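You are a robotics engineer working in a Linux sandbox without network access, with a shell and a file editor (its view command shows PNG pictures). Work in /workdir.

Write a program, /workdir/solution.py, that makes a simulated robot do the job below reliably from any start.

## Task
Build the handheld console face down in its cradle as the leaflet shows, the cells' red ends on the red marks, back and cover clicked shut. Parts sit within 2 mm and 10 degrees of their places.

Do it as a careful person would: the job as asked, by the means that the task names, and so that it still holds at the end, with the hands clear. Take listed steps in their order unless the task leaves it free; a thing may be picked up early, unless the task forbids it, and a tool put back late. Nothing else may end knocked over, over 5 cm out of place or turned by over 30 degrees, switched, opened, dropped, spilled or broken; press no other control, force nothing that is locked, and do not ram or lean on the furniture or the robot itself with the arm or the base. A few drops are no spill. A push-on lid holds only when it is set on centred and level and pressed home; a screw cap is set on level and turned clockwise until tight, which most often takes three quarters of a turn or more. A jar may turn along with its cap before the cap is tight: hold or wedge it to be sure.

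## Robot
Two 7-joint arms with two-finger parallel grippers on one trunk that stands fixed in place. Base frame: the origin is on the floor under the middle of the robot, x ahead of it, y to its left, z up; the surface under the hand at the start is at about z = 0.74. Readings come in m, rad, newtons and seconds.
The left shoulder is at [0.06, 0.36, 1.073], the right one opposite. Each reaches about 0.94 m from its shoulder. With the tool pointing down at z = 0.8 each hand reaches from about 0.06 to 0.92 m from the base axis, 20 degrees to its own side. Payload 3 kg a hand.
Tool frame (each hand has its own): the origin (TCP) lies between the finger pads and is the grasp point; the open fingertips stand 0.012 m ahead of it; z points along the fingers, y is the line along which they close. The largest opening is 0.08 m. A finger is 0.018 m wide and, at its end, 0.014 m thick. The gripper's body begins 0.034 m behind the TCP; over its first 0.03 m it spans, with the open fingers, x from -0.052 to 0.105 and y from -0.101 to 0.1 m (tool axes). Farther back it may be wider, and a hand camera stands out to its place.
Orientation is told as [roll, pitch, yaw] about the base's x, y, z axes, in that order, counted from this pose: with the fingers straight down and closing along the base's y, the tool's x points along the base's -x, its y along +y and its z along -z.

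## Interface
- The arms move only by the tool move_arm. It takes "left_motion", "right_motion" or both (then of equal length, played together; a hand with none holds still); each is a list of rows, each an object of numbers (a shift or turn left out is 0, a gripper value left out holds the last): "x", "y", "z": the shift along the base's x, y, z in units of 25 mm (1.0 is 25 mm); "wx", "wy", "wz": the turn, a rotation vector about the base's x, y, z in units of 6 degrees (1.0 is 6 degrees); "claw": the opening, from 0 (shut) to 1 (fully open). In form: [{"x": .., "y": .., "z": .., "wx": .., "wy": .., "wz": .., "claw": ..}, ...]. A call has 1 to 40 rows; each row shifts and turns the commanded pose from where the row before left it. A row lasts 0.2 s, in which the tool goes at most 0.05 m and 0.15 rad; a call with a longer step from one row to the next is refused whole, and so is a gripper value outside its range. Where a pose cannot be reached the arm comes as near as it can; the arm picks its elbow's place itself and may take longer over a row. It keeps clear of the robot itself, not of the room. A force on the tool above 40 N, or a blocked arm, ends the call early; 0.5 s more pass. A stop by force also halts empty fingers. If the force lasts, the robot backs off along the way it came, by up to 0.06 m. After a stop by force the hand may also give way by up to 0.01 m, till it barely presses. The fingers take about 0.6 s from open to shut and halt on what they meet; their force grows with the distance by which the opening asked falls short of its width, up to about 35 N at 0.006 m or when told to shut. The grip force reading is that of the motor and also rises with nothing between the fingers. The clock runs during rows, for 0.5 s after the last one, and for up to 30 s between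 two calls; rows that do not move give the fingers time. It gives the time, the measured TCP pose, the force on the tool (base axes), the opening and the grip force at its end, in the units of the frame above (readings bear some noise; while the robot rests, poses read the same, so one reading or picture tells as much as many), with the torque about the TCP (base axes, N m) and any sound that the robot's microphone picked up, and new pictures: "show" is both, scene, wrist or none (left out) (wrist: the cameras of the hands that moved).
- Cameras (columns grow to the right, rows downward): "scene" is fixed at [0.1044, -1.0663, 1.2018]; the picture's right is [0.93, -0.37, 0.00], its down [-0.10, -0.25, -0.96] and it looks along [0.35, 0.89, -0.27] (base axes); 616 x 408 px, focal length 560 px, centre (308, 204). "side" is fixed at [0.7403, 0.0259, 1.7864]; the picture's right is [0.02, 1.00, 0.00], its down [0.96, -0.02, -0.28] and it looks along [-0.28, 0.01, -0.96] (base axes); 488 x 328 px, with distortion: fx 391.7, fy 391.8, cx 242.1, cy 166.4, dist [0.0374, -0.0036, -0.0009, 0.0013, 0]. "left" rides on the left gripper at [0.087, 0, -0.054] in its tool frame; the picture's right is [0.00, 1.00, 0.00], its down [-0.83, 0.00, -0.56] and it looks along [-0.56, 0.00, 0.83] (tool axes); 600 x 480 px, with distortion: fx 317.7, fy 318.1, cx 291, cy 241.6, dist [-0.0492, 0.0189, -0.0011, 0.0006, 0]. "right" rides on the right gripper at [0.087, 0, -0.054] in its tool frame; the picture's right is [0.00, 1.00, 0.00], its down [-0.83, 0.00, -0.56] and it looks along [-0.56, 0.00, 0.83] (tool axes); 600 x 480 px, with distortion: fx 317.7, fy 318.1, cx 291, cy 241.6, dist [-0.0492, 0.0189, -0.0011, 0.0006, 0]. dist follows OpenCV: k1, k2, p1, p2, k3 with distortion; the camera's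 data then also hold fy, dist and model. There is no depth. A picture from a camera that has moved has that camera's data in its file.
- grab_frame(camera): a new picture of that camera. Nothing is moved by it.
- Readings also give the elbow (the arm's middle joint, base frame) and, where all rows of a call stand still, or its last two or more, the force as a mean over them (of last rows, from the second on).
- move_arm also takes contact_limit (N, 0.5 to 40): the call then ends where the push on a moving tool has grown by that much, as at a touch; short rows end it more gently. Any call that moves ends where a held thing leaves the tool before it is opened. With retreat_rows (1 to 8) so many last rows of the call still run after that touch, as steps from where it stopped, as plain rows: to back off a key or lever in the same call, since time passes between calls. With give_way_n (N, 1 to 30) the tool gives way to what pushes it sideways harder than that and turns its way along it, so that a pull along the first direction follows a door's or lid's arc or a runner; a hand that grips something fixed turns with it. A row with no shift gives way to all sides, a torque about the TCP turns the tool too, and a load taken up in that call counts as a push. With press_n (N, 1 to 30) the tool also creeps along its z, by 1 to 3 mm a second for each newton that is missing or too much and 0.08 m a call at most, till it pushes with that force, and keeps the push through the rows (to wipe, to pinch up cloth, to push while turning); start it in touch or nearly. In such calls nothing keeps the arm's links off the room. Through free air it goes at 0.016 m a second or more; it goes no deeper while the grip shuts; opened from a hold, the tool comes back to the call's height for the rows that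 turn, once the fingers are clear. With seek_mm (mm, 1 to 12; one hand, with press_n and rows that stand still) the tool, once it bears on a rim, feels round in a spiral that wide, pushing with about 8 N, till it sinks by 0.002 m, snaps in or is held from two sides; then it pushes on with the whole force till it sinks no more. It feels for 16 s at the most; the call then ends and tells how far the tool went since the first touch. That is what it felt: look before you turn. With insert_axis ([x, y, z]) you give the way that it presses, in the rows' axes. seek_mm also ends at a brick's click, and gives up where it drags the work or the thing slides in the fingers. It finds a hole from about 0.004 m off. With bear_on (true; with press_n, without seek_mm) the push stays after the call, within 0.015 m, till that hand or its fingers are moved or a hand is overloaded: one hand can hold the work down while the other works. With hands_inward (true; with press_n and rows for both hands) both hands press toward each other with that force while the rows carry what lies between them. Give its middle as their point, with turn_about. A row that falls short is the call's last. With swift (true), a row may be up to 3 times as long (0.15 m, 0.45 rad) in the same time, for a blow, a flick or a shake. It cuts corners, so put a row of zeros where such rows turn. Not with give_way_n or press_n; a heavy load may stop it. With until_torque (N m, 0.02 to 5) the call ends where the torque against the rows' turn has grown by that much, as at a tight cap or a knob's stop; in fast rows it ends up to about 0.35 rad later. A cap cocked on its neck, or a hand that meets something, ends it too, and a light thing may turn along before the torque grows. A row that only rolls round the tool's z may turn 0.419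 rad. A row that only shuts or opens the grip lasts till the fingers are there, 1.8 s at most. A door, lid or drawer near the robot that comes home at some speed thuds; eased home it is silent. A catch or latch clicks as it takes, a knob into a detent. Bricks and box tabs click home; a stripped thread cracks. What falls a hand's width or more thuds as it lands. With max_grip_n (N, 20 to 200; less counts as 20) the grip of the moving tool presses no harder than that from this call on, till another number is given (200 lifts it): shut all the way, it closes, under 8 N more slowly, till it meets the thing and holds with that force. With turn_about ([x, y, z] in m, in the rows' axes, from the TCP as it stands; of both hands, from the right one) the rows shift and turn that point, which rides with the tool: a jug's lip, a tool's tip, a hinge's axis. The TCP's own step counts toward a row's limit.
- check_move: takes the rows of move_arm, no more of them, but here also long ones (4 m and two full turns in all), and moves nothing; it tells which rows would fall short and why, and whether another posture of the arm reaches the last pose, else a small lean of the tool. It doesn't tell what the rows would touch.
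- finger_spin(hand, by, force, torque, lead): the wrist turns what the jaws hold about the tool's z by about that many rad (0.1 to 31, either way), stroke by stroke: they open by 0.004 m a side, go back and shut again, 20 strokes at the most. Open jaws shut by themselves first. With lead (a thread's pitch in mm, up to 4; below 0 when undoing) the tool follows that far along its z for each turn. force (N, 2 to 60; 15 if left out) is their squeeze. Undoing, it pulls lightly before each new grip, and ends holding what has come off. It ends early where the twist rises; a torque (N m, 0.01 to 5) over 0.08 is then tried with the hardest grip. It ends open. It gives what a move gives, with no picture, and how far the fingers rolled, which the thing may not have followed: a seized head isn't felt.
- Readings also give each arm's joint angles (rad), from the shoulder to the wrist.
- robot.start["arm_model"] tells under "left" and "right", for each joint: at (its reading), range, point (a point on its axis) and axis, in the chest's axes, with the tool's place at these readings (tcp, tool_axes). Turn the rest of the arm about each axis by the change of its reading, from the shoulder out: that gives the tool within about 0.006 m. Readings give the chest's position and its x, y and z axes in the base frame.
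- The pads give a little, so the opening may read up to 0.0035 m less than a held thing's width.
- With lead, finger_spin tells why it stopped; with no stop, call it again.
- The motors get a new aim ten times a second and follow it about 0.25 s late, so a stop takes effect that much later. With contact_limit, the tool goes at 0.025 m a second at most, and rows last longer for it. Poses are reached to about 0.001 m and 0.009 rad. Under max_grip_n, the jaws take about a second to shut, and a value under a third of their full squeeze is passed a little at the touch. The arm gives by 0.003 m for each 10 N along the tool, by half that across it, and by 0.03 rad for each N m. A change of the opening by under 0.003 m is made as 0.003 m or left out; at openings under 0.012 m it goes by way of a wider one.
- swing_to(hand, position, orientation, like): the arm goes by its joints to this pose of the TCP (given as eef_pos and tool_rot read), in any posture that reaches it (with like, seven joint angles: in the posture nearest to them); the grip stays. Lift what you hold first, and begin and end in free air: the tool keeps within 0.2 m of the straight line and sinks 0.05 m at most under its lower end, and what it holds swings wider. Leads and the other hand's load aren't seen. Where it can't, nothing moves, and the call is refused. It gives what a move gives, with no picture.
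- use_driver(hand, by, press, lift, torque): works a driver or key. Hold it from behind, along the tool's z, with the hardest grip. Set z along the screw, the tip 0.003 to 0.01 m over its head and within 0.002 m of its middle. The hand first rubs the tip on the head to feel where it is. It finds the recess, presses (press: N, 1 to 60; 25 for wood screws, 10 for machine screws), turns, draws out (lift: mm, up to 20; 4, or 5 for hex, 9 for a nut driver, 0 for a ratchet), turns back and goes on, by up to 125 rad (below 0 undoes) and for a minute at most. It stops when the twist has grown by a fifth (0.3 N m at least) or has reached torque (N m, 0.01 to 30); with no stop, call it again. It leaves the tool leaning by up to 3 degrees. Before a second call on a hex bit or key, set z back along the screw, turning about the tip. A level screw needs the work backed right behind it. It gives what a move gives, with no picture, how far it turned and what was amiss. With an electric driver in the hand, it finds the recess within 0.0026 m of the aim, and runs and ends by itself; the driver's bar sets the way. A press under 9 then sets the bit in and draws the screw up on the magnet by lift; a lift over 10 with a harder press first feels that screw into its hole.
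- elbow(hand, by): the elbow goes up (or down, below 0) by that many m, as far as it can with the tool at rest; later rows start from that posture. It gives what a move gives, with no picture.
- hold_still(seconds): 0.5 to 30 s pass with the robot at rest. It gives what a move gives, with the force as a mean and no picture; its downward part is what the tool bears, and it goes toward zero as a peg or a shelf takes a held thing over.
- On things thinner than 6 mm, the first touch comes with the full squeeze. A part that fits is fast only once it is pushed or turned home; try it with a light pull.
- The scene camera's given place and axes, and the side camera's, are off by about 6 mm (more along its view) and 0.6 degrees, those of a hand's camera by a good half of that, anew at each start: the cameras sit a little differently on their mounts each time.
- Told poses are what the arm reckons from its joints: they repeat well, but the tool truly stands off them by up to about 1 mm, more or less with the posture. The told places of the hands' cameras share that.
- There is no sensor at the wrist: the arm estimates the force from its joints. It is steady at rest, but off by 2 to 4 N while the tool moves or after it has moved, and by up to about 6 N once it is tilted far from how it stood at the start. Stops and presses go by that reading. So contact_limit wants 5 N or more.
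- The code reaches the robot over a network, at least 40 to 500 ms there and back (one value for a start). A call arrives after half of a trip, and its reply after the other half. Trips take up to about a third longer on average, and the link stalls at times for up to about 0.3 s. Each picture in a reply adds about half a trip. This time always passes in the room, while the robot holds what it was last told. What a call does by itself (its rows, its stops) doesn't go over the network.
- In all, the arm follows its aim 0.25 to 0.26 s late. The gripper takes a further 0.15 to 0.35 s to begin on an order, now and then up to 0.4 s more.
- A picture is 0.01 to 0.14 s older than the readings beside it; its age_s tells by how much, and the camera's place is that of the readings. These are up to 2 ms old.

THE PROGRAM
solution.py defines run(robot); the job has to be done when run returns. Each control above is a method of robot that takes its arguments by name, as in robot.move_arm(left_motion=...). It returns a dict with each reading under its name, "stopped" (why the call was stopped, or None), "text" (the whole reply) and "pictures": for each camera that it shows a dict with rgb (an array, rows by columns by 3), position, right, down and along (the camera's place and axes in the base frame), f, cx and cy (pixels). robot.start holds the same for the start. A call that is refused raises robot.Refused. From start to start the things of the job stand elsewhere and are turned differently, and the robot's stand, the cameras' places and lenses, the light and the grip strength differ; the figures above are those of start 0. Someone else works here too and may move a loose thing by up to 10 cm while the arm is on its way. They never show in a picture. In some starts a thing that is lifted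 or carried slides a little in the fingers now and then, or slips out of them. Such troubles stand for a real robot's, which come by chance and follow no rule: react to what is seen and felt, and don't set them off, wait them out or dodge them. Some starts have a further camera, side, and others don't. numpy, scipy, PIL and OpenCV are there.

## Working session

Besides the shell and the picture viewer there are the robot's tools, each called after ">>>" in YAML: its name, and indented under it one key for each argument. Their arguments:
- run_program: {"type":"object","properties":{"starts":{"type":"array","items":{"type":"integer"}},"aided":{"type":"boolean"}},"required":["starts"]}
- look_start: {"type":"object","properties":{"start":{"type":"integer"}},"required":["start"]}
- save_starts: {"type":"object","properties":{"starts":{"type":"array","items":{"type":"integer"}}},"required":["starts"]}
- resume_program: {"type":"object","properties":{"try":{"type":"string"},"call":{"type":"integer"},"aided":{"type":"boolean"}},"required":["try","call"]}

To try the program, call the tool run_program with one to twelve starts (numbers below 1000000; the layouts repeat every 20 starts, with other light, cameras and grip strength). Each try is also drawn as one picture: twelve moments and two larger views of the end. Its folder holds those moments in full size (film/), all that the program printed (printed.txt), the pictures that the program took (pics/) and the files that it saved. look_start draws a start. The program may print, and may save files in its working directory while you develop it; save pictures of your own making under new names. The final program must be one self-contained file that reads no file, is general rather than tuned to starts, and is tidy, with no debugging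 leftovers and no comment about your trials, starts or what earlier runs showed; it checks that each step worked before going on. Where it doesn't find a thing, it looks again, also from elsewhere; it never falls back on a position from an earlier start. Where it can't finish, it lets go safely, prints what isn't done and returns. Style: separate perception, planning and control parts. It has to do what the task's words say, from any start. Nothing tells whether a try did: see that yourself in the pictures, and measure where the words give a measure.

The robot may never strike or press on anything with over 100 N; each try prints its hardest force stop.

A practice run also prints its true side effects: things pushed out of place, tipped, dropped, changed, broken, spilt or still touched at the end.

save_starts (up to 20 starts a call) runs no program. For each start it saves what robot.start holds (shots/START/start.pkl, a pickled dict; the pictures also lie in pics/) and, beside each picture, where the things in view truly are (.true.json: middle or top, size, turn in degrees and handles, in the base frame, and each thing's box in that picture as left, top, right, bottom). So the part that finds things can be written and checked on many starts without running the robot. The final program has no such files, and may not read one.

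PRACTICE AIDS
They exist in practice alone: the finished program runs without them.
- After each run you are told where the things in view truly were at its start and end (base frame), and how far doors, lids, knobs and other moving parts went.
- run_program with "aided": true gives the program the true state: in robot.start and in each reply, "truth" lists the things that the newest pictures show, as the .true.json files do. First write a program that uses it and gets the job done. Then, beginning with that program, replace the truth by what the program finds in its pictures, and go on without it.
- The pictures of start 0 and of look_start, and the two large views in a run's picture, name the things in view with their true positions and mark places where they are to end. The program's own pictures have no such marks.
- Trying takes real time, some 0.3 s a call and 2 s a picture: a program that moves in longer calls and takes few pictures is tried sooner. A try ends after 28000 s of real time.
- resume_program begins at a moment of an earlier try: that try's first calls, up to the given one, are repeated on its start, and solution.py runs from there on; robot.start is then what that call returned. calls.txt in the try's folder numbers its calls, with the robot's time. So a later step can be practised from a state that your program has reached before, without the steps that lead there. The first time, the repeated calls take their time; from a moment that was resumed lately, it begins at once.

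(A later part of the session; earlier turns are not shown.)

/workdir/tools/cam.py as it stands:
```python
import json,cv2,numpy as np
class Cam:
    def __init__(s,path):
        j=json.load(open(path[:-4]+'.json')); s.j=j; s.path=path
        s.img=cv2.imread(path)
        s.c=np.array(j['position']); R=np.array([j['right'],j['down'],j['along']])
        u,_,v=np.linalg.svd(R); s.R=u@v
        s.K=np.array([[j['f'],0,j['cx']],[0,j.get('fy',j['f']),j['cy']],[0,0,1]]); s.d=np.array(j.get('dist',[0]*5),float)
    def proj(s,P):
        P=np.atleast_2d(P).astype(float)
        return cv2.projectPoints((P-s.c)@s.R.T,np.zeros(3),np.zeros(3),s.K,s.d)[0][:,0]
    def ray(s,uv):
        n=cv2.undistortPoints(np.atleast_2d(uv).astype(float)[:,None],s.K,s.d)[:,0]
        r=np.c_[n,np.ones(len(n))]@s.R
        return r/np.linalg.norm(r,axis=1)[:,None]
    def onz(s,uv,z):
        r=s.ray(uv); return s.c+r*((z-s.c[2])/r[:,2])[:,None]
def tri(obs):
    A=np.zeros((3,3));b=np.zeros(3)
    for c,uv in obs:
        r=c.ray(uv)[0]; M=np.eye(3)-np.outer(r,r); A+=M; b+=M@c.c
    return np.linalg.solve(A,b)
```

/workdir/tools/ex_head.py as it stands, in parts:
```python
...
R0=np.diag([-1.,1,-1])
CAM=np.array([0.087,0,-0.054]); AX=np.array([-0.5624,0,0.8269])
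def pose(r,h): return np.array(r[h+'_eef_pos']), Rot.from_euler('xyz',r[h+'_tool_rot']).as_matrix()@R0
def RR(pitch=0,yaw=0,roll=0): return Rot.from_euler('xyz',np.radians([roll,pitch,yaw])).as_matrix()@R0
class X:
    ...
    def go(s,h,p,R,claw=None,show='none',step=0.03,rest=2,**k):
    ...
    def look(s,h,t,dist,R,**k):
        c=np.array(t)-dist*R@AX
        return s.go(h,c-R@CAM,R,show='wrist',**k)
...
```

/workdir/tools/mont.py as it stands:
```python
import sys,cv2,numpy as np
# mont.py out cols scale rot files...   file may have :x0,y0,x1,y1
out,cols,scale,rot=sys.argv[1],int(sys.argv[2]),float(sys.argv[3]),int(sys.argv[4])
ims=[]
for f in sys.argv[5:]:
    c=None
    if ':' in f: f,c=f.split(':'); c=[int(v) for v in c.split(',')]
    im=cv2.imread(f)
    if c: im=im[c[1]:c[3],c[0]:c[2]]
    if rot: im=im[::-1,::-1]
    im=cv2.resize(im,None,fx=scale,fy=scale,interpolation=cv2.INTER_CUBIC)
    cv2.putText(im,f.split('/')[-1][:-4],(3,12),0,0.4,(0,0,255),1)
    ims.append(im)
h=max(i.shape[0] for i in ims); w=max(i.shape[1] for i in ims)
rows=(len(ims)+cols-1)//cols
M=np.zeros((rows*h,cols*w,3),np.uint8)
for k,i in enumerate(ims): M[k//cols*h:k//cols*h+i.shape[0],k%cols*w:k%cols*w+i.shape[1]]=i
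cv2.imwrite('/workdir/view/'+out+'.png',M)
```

View /workdir/view/a.png

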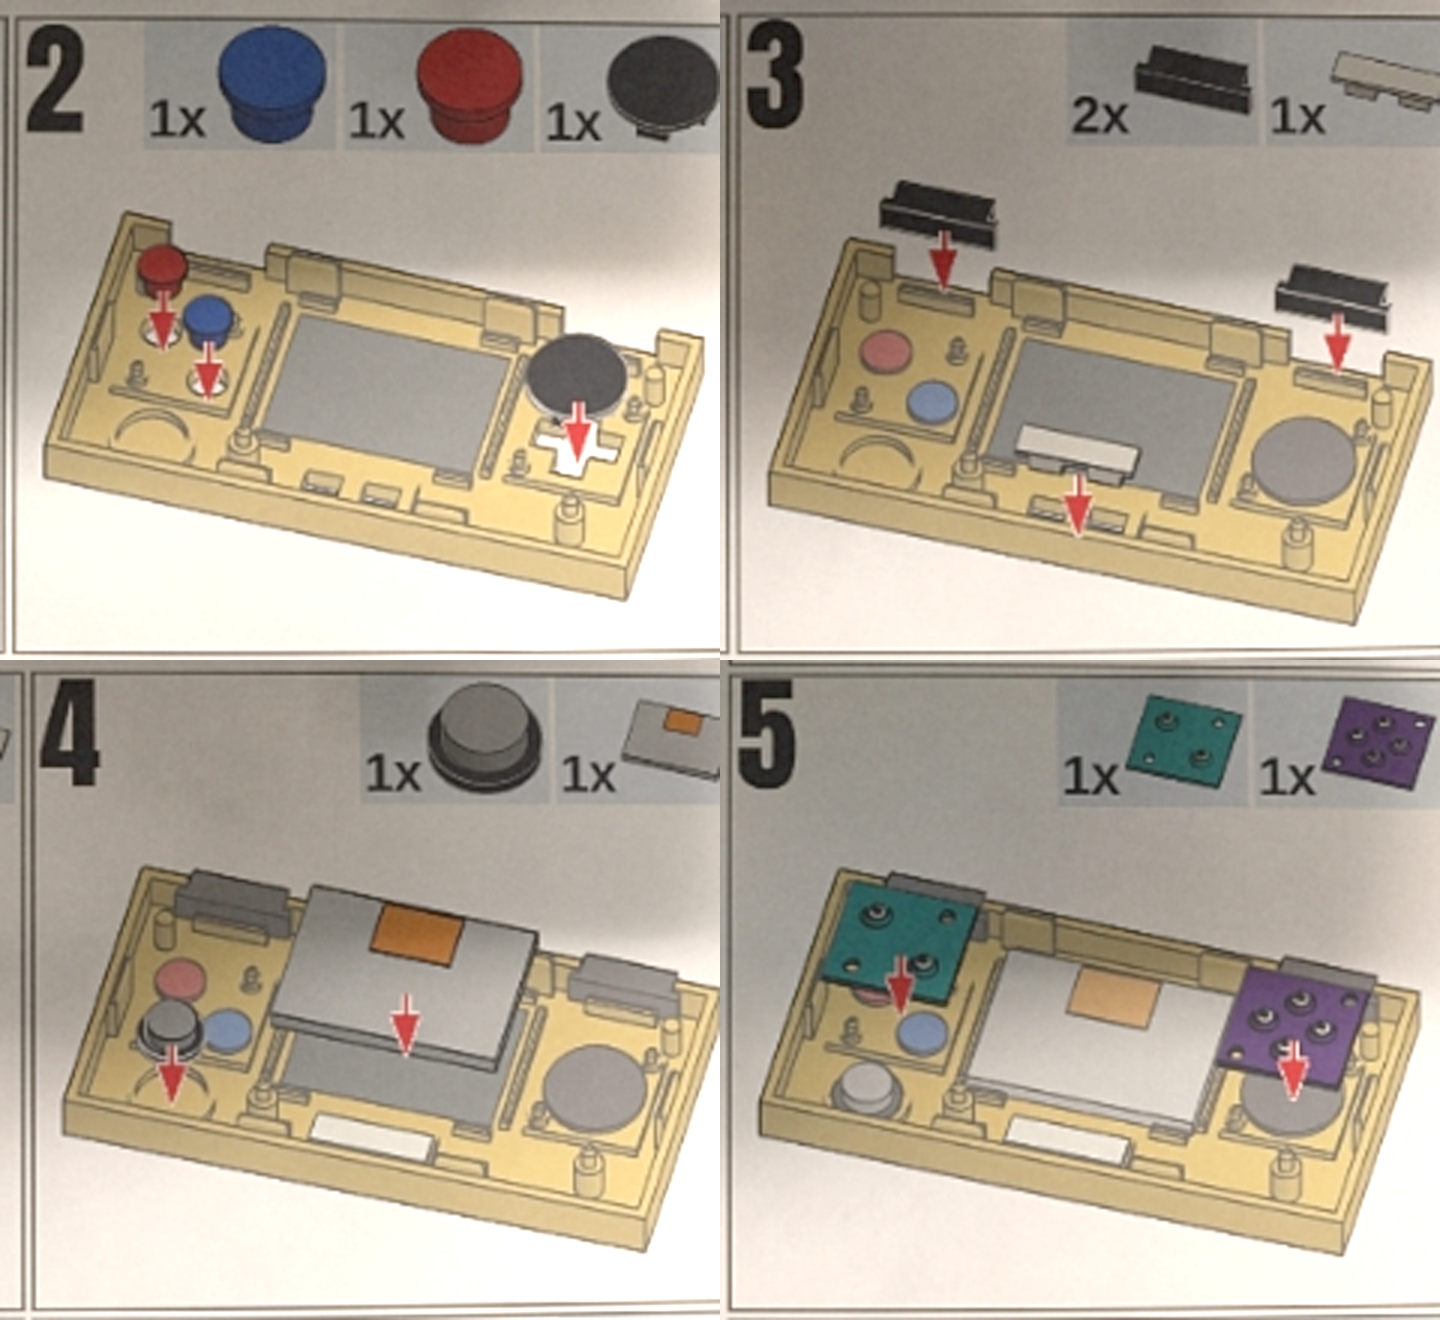

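```bash
cd /workdir; P=runs/003_start10/pics; python3 tools/mont.py a 2 1.35 0 $P/015_left.png:0,0,600,400 $P/018_left.png:0,0,600,400 $P/019_left.png:0,0,600,400 $P/022_left.png:0,0,600,400 $P/027_left.png:0,0,600,400 $P/033_left.png:0,0,600,400
```

```text
(no output)
```

View /workdir/view/a.png

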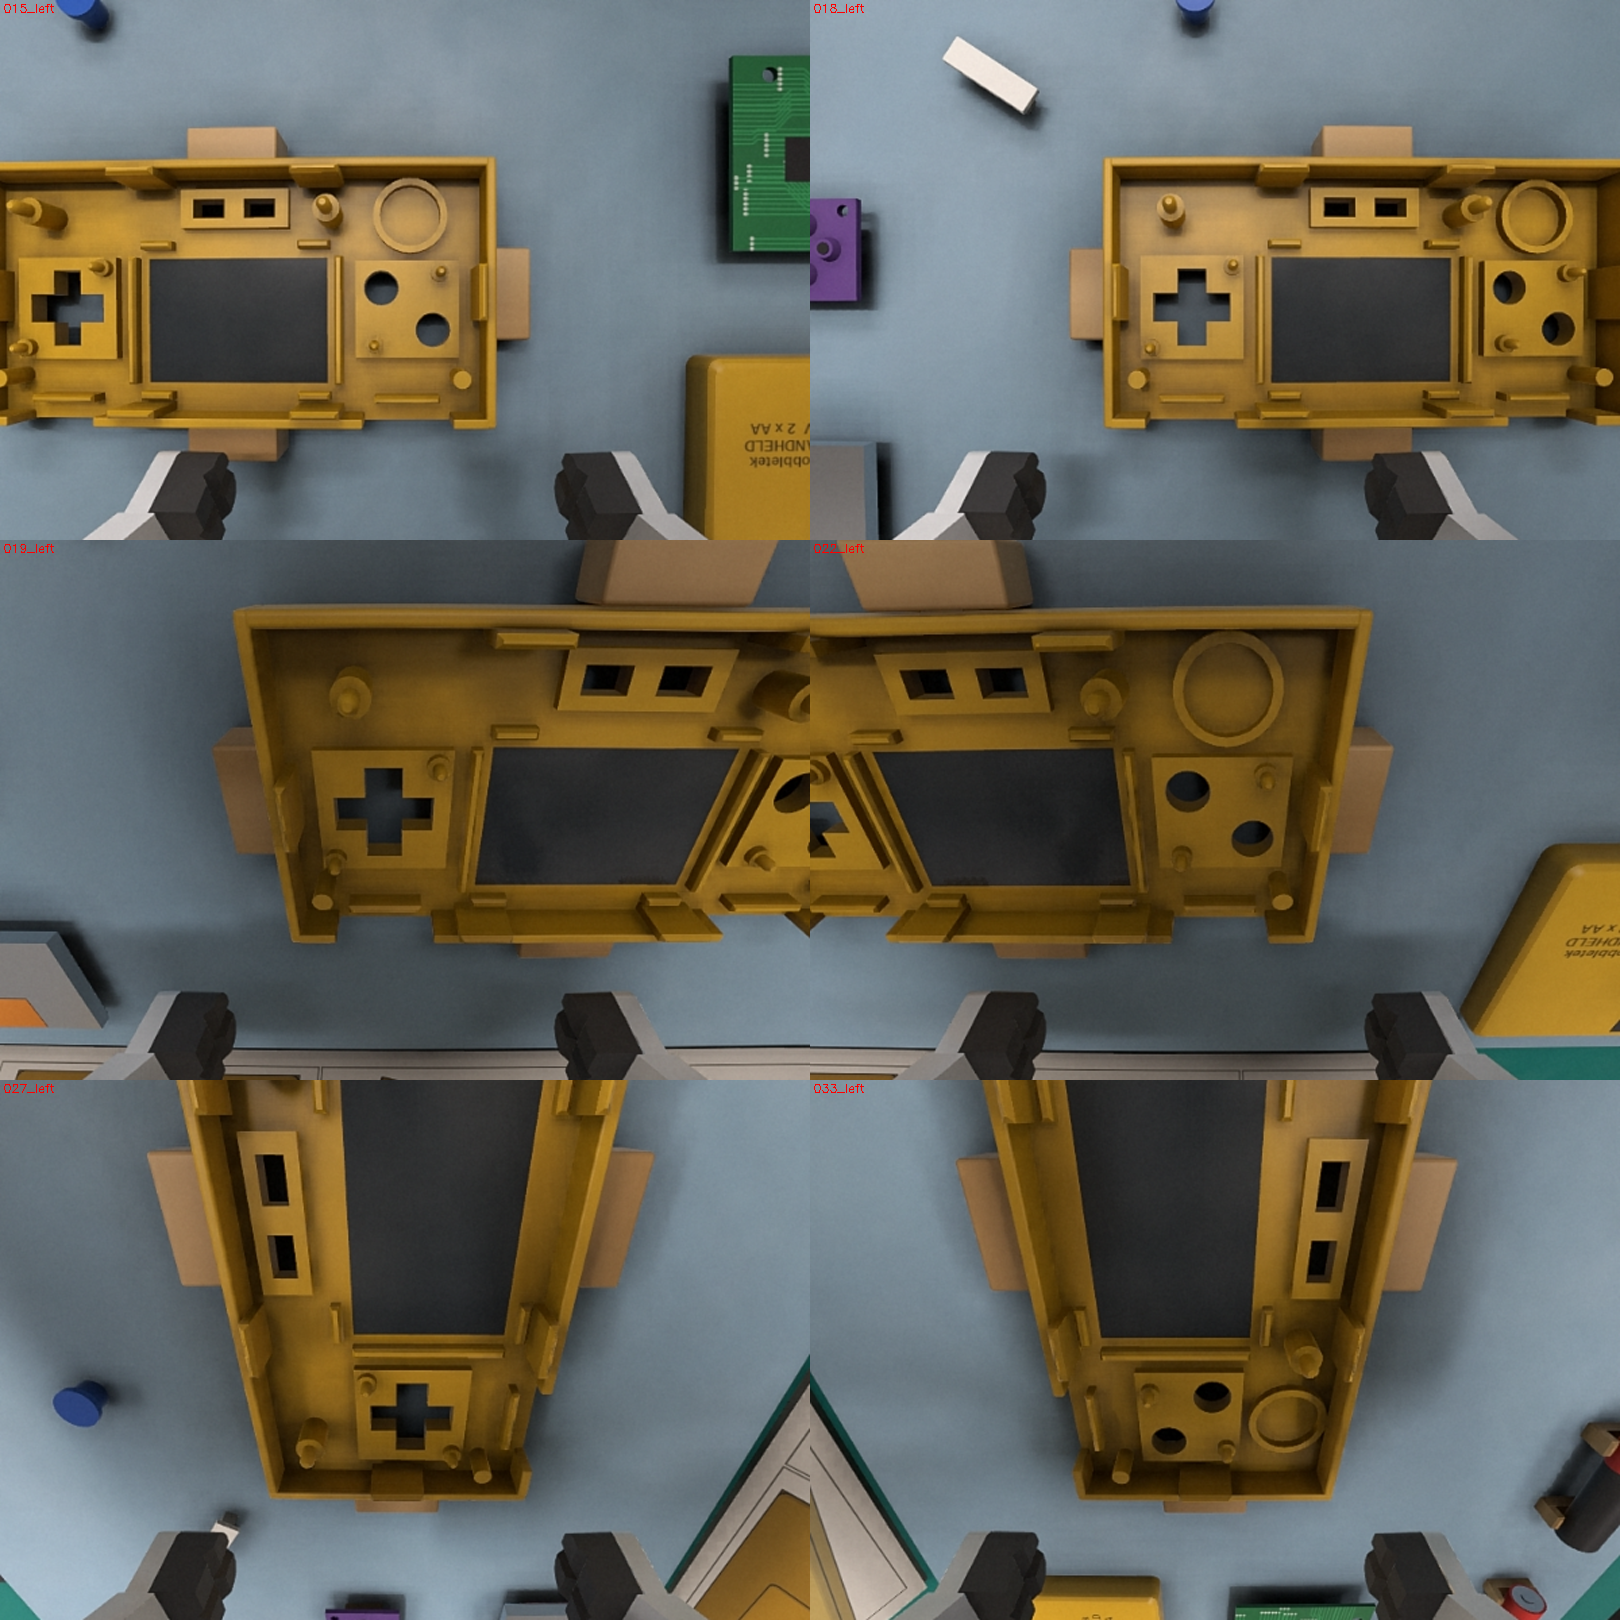

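```bash
cd /workdir; cat tools/ex_head.py > solution.py; cat >> solution.py <<'E'
def run(robot):
    x=X(robot); sx,sy=0.587,0.091
    log=[]
    def views(h,name,t,yaws,tip=0.785):
        t=np.array(t)
        for pitch,yaw,ang in [(0,0,12)]+[(-15,y,55) for y in yaws]:
            R=RR(pitch,yaw)
            tcp=np.array([0,0,tip])-R@np.array([0,0,0.012]); c=tcp+R@CAM
            d=(c[2]-t[2])*np.tan(np.radians(ang))
            cxy=t[:2]-d*np.array([np.cos(np.radians(yaw)),np.sin(np.radians(yaw))])
            p=np.r_[cxy,c[2]]-R@CAM
            # unwrap via intermediate yaw
            y0=np.degrees(x.r[h+'_tool_rot'][2])
            if abs(yaw-y0)>170: x.go(h,p+[0,0,0.02],RR(0,(yaw+y0)/2))
            x.go(h,p,R,show='wrist',step=0.04); log.append((name,h,pitch,yaw,x.r['pictures'][h]))
    x.go('left',[0.5,0.4,1.0],R0)
    x.go('right',[0.5,-0.2,0.85],R0)
    for y in(0.05,-0.05):
        x.look('right',[sx+0.01,sy+y,0.765],0.135,RR(34)); log.append(('shell','right',34,0,x.r['pictures']['right']))
    for yaw in(-60,0,90):
        x.look('right',[sx,sy,0.765],0.135,RR(0,yaw)); log.append(('shell','right',0,yaw,x.r['pictures']['right']))
    views('right','blue',[0.49,0.038,0.759],[0,90])
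    views('right','strip',[0.516,-0.028,0.759],[-34,56])
    views('right','sh_side',[0.394,-0.064,0.744],[0,90,170])
    views('right','purple',[0.572,-0.089,0.764],[0,90])
    views('right','teal',[0.572,-0.189,0.764],[0,90])
    views('right','screen',[0.657,-0.099,0.764],[0,90])
    views('right','cross',[0.475,-0.257,0.759],[8,53,98])
    views('right','sh_up',[0.558,-0.297,0.745],[-87,-3,87],0.775)
    views('right','speaker',[0.707,-0.279,0.744],[60,90],0.775)
    x.go('right',[0.5,-0.3,1.0],R0)
    x.go('left',[0.5,0.3,0.85],R0)
    views('left','cell',[0.446,0.176,0.766],[0,-90,80],0.795)
    views('left','cover',[0.438,0.394,0.763],[-7,-97],0.795)
    views('left','pcb',[0.542,0.321,0.767],[0,-90],0.81)
    views('left','back',[0.647,0.321,0.77],[0,-90,80],0.795)
    # the right hand's fingers as the left camera sees them
    x.go('left',[0.5,0.3,0.95],R0)
    x.go('left',[0.5,0.15,0.95],RR(0,-90))
    for yaw,claw in((90,1),(0,1),(0,0),(-90,0),(45,0.4)):
        x.go('right',[0.5,-0.12,0.93],RR(0,yaw),claw=claw,rest=5)
        x.go('left',[0.5,0.02,0.93],RR(-50,-90),show='wrist'); log.append(('hand','left',yaw,claw,x.r['pictures']['left'],x.r['pictures'].get('right'),pose(x.r,'right')))
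    pickle.dump(log,open('log.pkl','wb'))
E
```

```text
(no output)
```

>>> run_program:
  starts: [10]

```text
start 10: the program ran to its end; ended at 213 s after 67 calls; force stops 0; side effects: none; picture: runs/004_start10/film.png
truly, at the start (base frame, m): cross key middle [0.475, -0.257, 0.759], turned -127.0 degrees; round key middle [0.417, 0.038, 0.759], turned 170.0 degrees; round key middle [0.49, 0.038, 0.759], turned -70.0 degrees; start key strip middle [0.516, -0.028, 0.759], turned -124.0 degrees; shoulder key middle [0.558, -0.297, 0.745], turned -3.0 degrees; shoulder key middle [0.394, -0.064, 0.744], turned 89.0 degrees; rubber pad middle [0.572, -0.089, 0.764], turned -90.0 degrees; rubber pad middle [0.572, -0.189, 0.764], turned -90.0 degrees; screen module middle [0.657, -0.099, 0.764], turned -90.0 degrees; loudspeaker middle [0.707, -0.279, 0.744], turned -9.0 degrees; circuit board middle [0.542, 0.321, 0.767], turned -90.0 degrees; back shell middle [0.647, 0.321, 0.765], turned -90.0 degrees; penlight cell middle [0.446, 0.266, 0.766], turned -90.0 degrees; penlight cell middle [0.446, 0.176, 0.766], turned -90.0 degrees; cell cover middle [0.438, 0.394, 0.763], turned 83.0 degrees; front shell middle [0.587, 0.091, 0.77], turned -90.0 degrees
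truly, at the end (base frame, m): cross key middle [0.475, -0.257, 0.759], turned -127.0 degrees; round key middle [0.417, 0.038, 0.759], turned 170.0 degrees; round key middle [0.49, 0.038, 0.759], turned -70.0 degrees; start key strip middle [0.516, -0.028, 0.759], turned -124.0 degrees; shoulder key middle [0.558, -0.297, 0.745], turned -3.0 degrees; shoulder key middle [0.394, -0.064, 0.744], turned 89.0 degrees; rubber pad middle [0.572, -0.089, 0.764], turned -90.0 degrees; rubber pad middle [0.572, -0.189, 0.764], turned -90.0 degrees; screen module middle [0.657, -0.099, 0.764], turned -90.0 degrees; loudspeaker middle [0.707, -0.279, 0.744], turned -9.0 degrees; circuit board middle [0.542, 0.321, 0.767], turned -90.0 degrees; back shell middle [0.647, 0.321, 0.765], turned -90.0 degrees; penlight cell middle [0.446, 0.266, 0.766], turned -90.0 degrees; penlight cell middle [0.446, 0.176, 0.766], turned -90.0 degrees; cell cover middle [0.438, 0.394, 0.763], turned 83.0 degrees; front shell middle [0.587, 0.091, 0.77], turned -90.0 degrees
, -1.25] w 0.08 0.1 None []
[0.4315 0.3948 0.8066] t 146.7 [0.4319, 0.3949, 0.807] [0.0, -0.262, -0.124] F [-0.5, -1.32, -0.22] w 0.08 0.0 None []
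[0.4388 0.4005 0.8066] t 150.7 [0.4385, 0.4001, 0.8072] [-0.005, -0.26, -1.693] F [-0.99, -1.55, 1.01] w 0.08 0.1 None []
[0.6058 0.321  0.822 ] t 154.8 [0.6066, 0.3206, 0.8217] [0.005, -0.002, 0.004] F [0.54, 0.94, 0.94] w 0.08 0.1 None []
[0.5197 0.321  0.8216] t 156.5 [0.5194, 0.3209, 0.8213] [-0.002, -0.26, -0.003] F [-0.9, 1.72, -0.56] w 0.08 0.1 None []
[0.542  0.3433 0.8216] t 160.5 [0.5422, 0.3436, 0.8218] [-0.002, -0.265, -1.571] F [0.79, -1.27, 0.41] w 0.08 0.1 None []
[0.7147 0.321  0.807 ] t 164.5 [0.7145, 0.3211, 0.8062] [0.004, 0.002, 0.002] F [0.82, -0.38, -0.51] w 0.08 0.1 None []
[0.6504 0.321  0.8066] t 166.3 [0.65, 0.3211, 0.8068] [-0.007, -0.26, -0.004] F [-1.61, 0.7, 0.2] w 0.08 0.0 None []
[0.647  0.3176 0.8066] t 170.2 [0.6467, 0.3168, 0.8063] [0.009, -0.264, -1.569] F [-0.58, -0.12, 0.91] w 0.08 0.0 None []
[0.6476 0.3244 0.8066] t 176.3 [0.6473, 0.3238, 0.8067] [-0.004, -0.258, 1.394] F [0.78, -0.44, -1.41] w 0.08 0.0 None []
[0.5  0.3  0.95] t 179.8 [0.4998, 0.3, 0.9496] [0.0, -0.002, 0.002] F [0.19, 0.2, 0.4] w 0.08 0.1 None []
[0.5  0.15 0.95] t 183.7 [0.5001, 0.1504, 0.9498] [0.005, -0.002, -1.569] F [0.97, 0.49, -0.11] w 0.08 0.1 None []
[ 0.5  -0.12  0.93] t 188.2 [0.4997, -0.1194, 0.9297] [0.005, 0.002, 1.567] F [-0.29, 0.09, 0.79] w 0.08 0.0 None []
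[0.5  0.02 0.93] t 190.8 [0.5009, 0.0201, 0.9307] [-0.004, -0.871, -1.571] F [-0.76, -2.2, 0.23] w 0.08 0.0 None []
[ 0.5  -0.12  0.93] t 195.3 [0.5006, -0.1196, 0.9308] [-0.004, 0.002, 0.007] F [0.03, -0.56, 0.11] w 0.08 0.0 None []
[0.5  0.02 0.93] t 196.6 [0.4996, 0.0199, 0.93] [-0.004, -0.871, -1.572] F [-0.02, -1.6, 0.41] w 0.08 0.0 None []
[ 0.5  -0.12  0.93] t 198.5 [0.4994, -0.1198, 0.9293] [0.003, -0.003, -0.003] F [0.12, 0.25, 1.36] w 0.0 27.2 None []
[0.5  0.02 0.93] t 199.8 [0.4995, 0.0199, 0.9299] [0.007, -0.876, -1.571] F [0.35, -1.89, 0.06] w 0.08 0.1 None []
[ 0.5  -0.12  0.93] t 204.3 [0.4991, -0.1202, 0.9307] [0.0, 0.004, -1.567] F [0.21, -0.27, 0.6] w 0.0 27.3 None []
[0.5  0.02 0.93] t 205.6 [0.4998, 0.0197, 0.9298] [-0.003, -0.871, -1.572] F [0.42, -1.82, -0.28] w 0.08 0.1 None []
[ 0.5  -0.12  0.93] t 211.3 [0.4994, -0.1199, 0.9309] [-0.004, 0.002, 0.778] F [0.16, -0.35, 0.99] w 0.032 0.1 None []
[0.5  0.02 0.93] t 212.6 [0.4999, 0.0197, 0.9298] [-0.003, -0.871, -1.572] F [-0.08, -2.32, -0.15] w 0.08 0.1 None []
```

```bash
cd /workdir; ls runs/004_start10; mkdir -p data; cp runs/004_start10/log.pkl data/log10.pkl 2>/dev/null || cp log.pkl data/log10.pkl; cat >> tools/cam.py <<'E'
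class PCam(Cam):
    def __init__(s,j):
        s.j=j; s.img=np.ascontiguousarray(j['rgb'][:,:,::-1])
        s.c=np.array(j['position']); R=np.array([j['right'],j['down'],j['along']])
        u,_,v=np.linalg.svd(R); s.R=u@v
        s.K=np.array([[j['f'],0,j['cx']],[0,j.get('fy',j['f']),j['cy']],[0,0,1]]); s.d=np.array(j.get('dist',[0]*5),float)
def crop(c,P,half,size,gamma=0.65):
    uv=c.proj(P)[0]; d=(np.array(P)-c.c)@c.R[2]; h=half*c.K[0,0]/d
    k=size/(2*h); M=np.array([[k,0,size/2-k*uv[0]],[0,k,size/2-k*uv[1]]])
    im=cv2.warpAffine(c.img,M,(size,size),flags=cv2.INTER_CUBIC)
    return np.clip(255*(im/230.)**gamma,0,255).astype(np.uint8)
def grid(ims,cols,name):
    h=max(i.shape[0] for i in ims); w=max(i.shape[1] for i in ims)
    M=np.zeros(((len(ims)+cols-1)//cols*h,cols*w,3),np.uint8)
    for k,i in enumerate(ims): M[k//cols*h:k//cols*h+i.shape[0],k%cols*w:k%cols*w+i.shape[1]]=i
    cv2.imwrite('/workdir/view/'+name+'.png',M)
E
python3 - <<'E'
import sys,pickle; sys.path.insert(0,'tools')
from cam import *
log=pickle.load(open('data/log10.pkl','rb'))
T=dict(blue=([0.49,0.038,0.759],.018),strip=([0.516,-0.028,0.759],.025),sh_side=([0.394,-0.064,0.744],.025),purple=([0.572,-0.089,0.764],.03),teal=([0.572,-0.189,0.764],.03),screen=([0.657,-0.099,0.764],.045),cross=([0.475,-0.257,0.759],.024),sh_up=([0.558,-0.297,0.745],.025),speaker=([0.707,-0.279,0.744],.018))
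ims=[crop(PCam(e[4]),*T[e[0]],260) for e in log if e[0] in T]
grid(ims,6,'a')
E
```

```text
calls.txt
film
film.png
log.pkl
pics
printed.txt
solution.py
```

View /workdir/view/a.png

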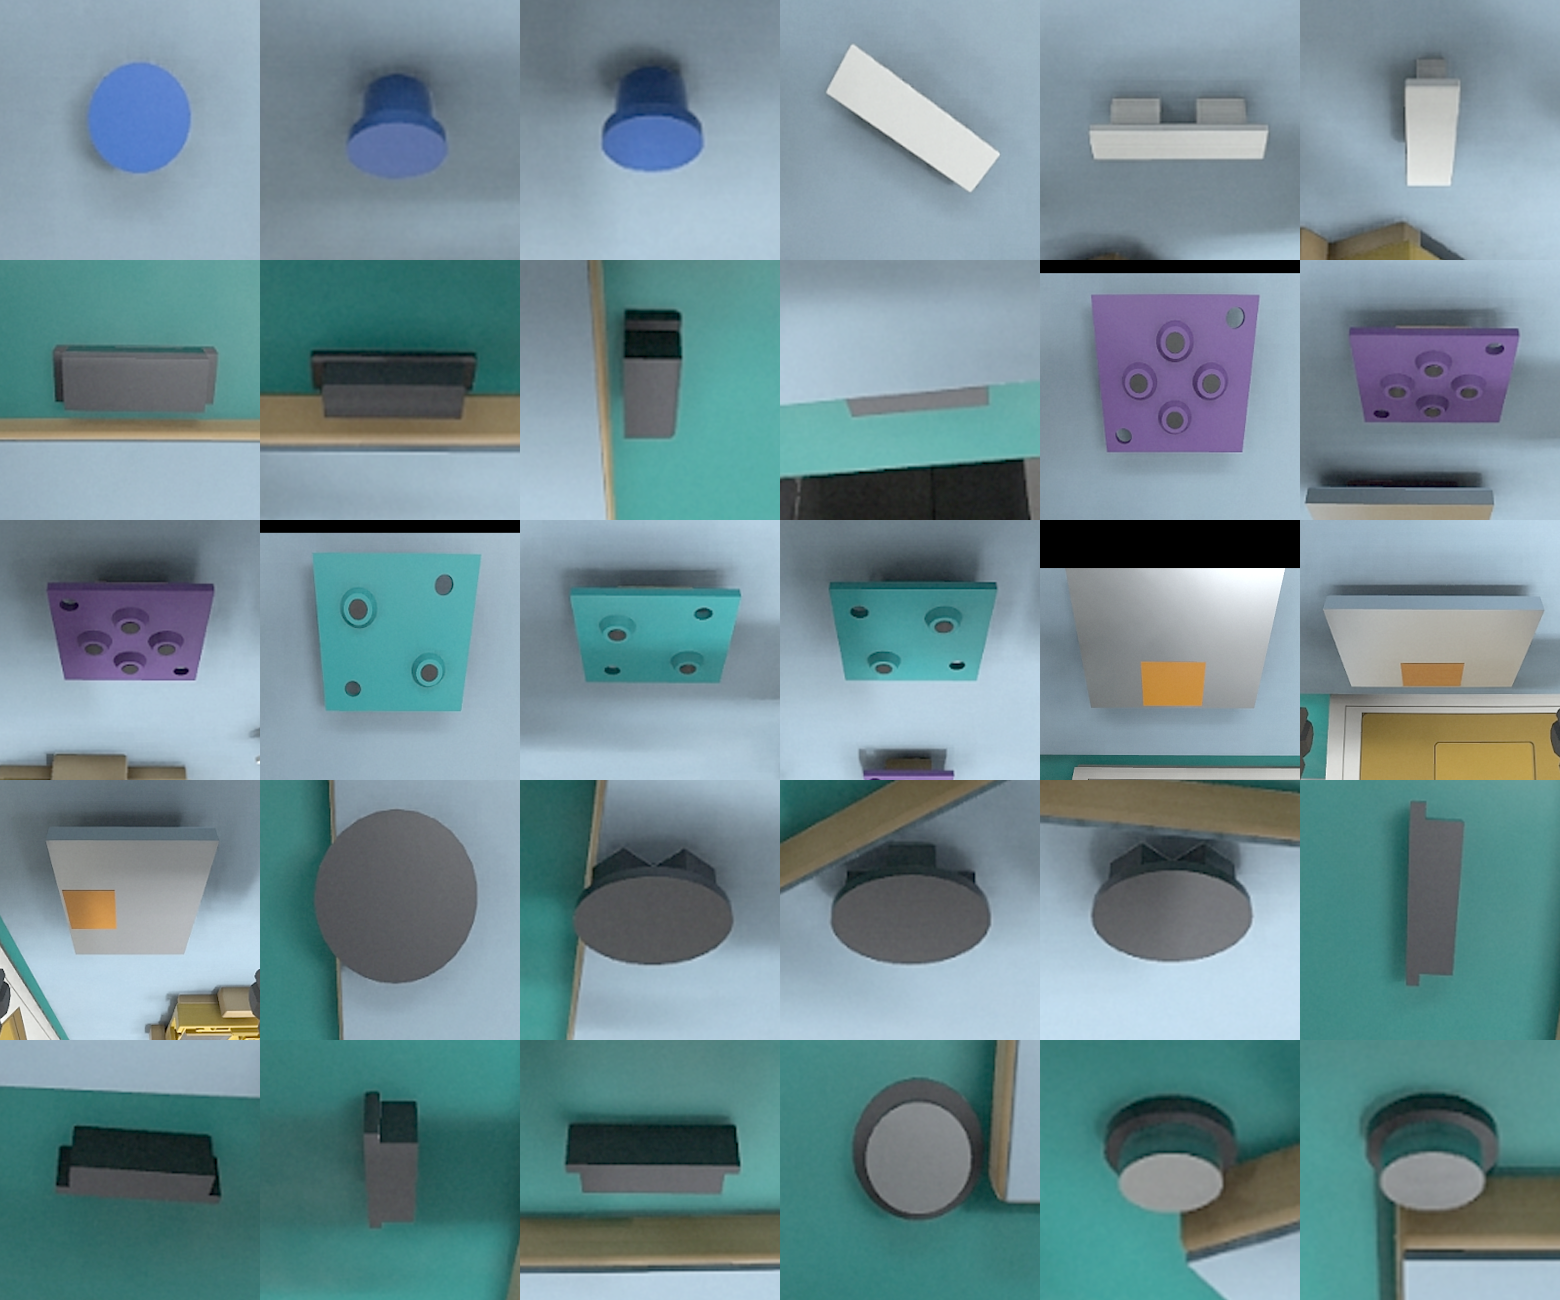

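```bash
cd /workdir; python3 - <<'E'
import sys,pickle; sys.path.insert(0,'tools')
from cam import *
log=pickle.load(open('data/log10.pkl','rb'))
T=dict(cell=([0.446,0.176,0.766],.035),cover=([0.438,0.394,0.763],.05),pcb=([0.55,0.321,0.767],.055),back=([0.647,0.321,0.77],.042))
ims=[crop(PCam(e[4]),*T[e[0]],380) for e in log if e[0] in T]
grid(ims[:3]+ims[4:6]+ims[7:],4,'a')
ims=[PCam(e[4]).img[:340] for e in log if e[0]=='hand']
ims=[np.clip(255*(i[::-1,::-1]/230.)**0.7,0,255).astype(np.uint8) for i in ims]
grid([ims[i] for i in (0,1,2,3)],2,'b')
E
```

```text
(no output)
```

View /workdir/view/a.png

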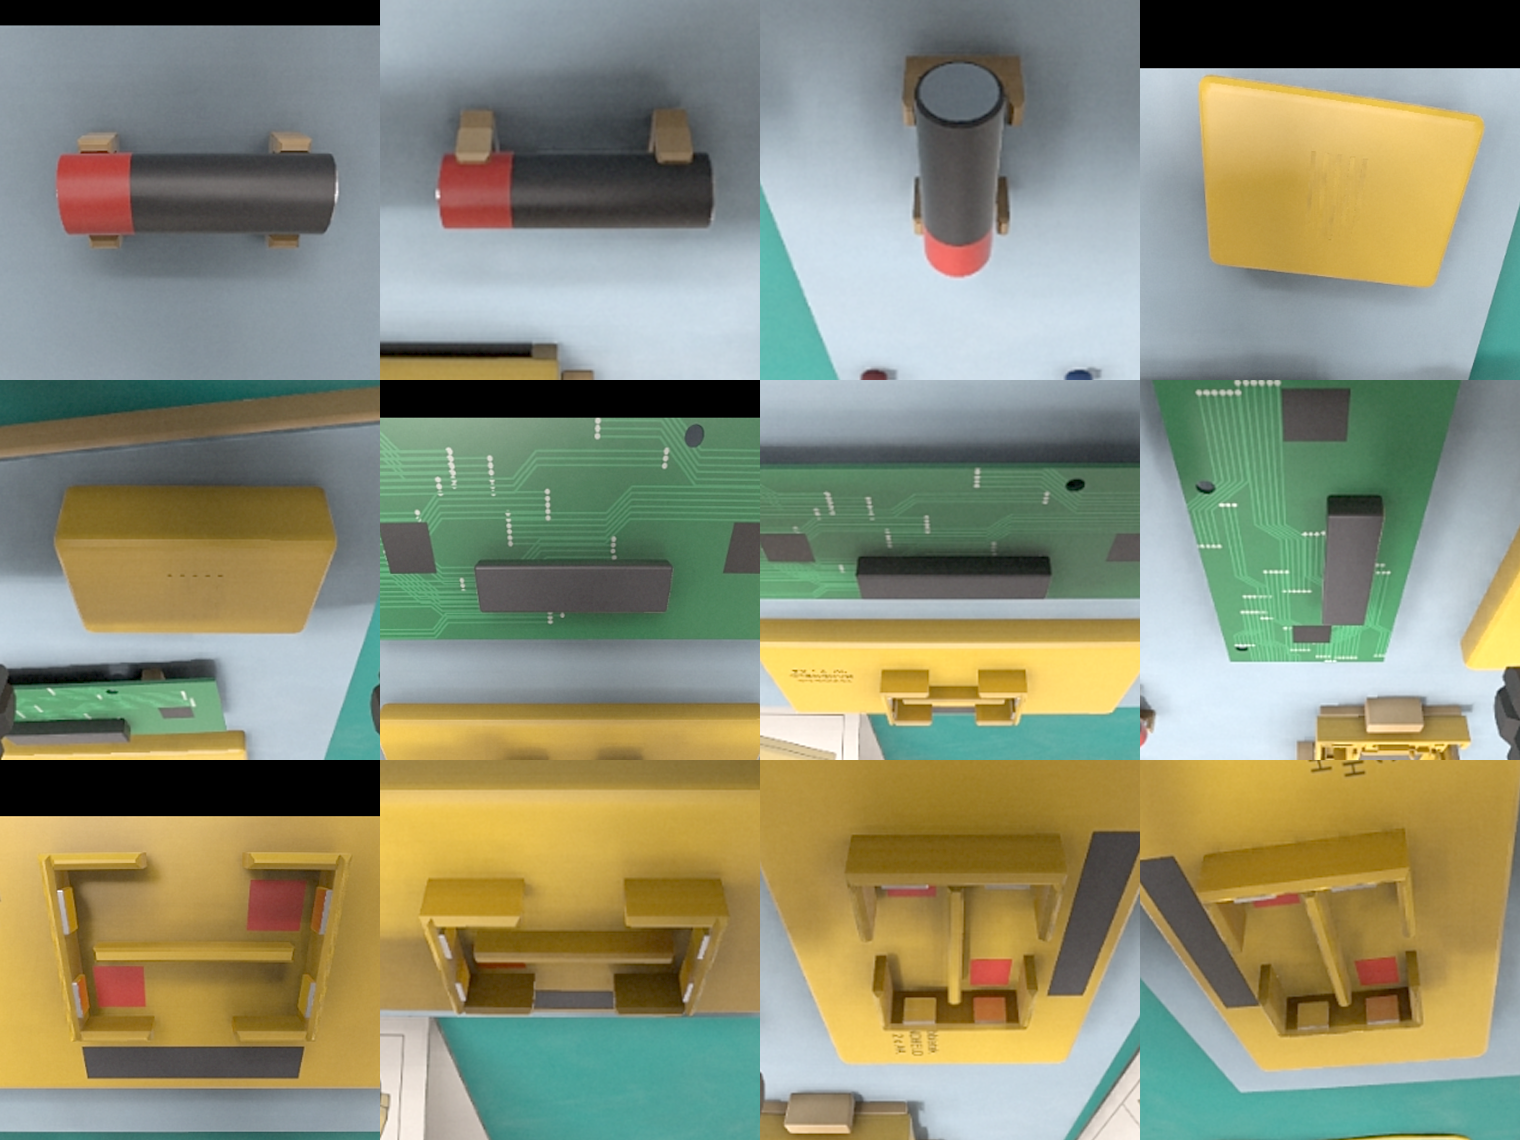

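View /workdir/view/b.png

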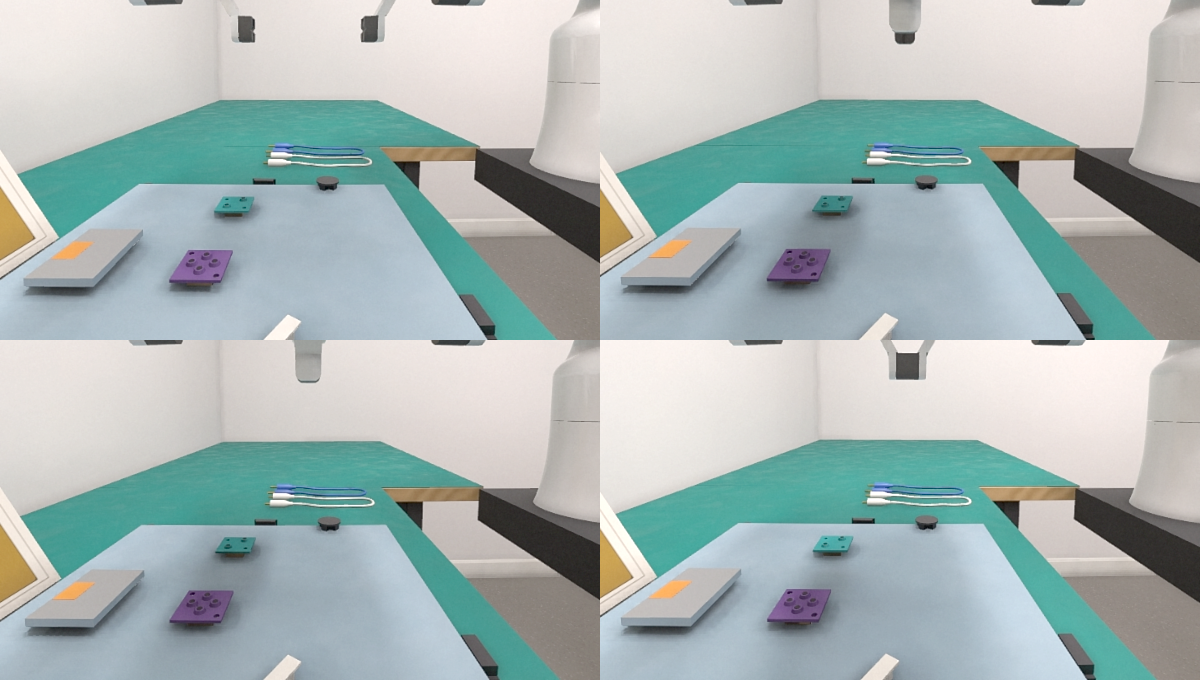

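```bash
cd /workdir; cat > tools/ba0.py <<'E'
import sys,pickle,glob; sys.path.insert(0,'tools')
from cam import *
from scipy.optimize import least_squares
from scipy.spatial.transform import Rotation as Rot
P='runs/003_start10/pics/'
cams=[Cam(P+f'{i:03d}_left.png') for i in (15,17,18,19,21,22,23,24,27,29,32,33,38)]
S=np.array([587,91,760.])
def window(c):
    im=cv2.GaussianBlur(c.img,(0,0),0.6).astype(np.float32)
    yel=(im[...,2]-im[...,0])/(im.sum(2)+20)
    seed=c.proj((S+[5,0,2])/1000)[0].round().astype(int)
    n,l=cv2.connectedComponents((yel<0.2).astype(np.uint8))
    seed=np.clip(seed,0,[599,479])
    m=(l==l[seed[1],seed[0]]).astype(np.uint8)
    ct=max(cv2.findContours(m,cv2.RETR_EXTERNAL,cv2.CHAIN_APPROX_NONE)[0],key=len)[:,0]
    return ct
for c in cams:
    ct=window(c); p=c.onz(ct,0.762)*1000-S
    print(c.path[-12:],p.min(0).round(1),p.max(0).round(1),ct.min(0),ct.max(0))
E
python3 tools/ba0.py
python3 - <<'E'
import pickle
print({(round(pickle.load(open(f'/workdir/shots/{s}/start.pkl','rb'))['pictures'][h]['f'],1),h) for s in range(20) for h in('left','right')})
E
```

```text
015_left.png [-12.4 -28.    2. ] [27.7 29.9  2. ] [111 189] [243 282]
017_left.png [-12.1 -28.3   2. ] [27.8 30.2  2. ] [226 189] [361 281]
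018_left.png [-12.2 -28.5   2. ] [28.  29.8  2. ] [340 189] [473 282]
019_left.png [-10.9 -27.6   2. ] [28.3 30.2  2. ] [353 154] [545 254]
021_left.png [-10.8 -28.2   2. ] [28.4 29.6  2. ] [200 153] [384 254]
022_left.png [-10.7 -28.    2. ] [28.4 29.5  2. ] [ 48 155] [235 255]
023_left.png [-10.8 -27.9   2. ] [26.4 29.7  2. ] [137 208] [270 256]
024_left.png [-10.6 -27.9   2. ] [27.1 30.   2. ] [316 206] [451 255]
027_left.png [-10.9 -27.8   2. ] [29.1 26.6  2. ] [252   0] [400 187]
029_left.png [-10.6 -26.4   2. ] [28.7 28.8  2. ] [266 279] [355 357]
032_left.png [-11.2 -27.6   2. ] [28.  27.8  2. ] [228 279] [316 357]
033_left.png [-11.4 -26.9   2. ] [28.7 28.5  2. ] [190   0] [339 189]
038_left.png [-11.  -28.9   2. ] [28.9 28.4  2. ] [131  40] [262 182]
{(317.7, 'right'), (317.7, 'left')}
```

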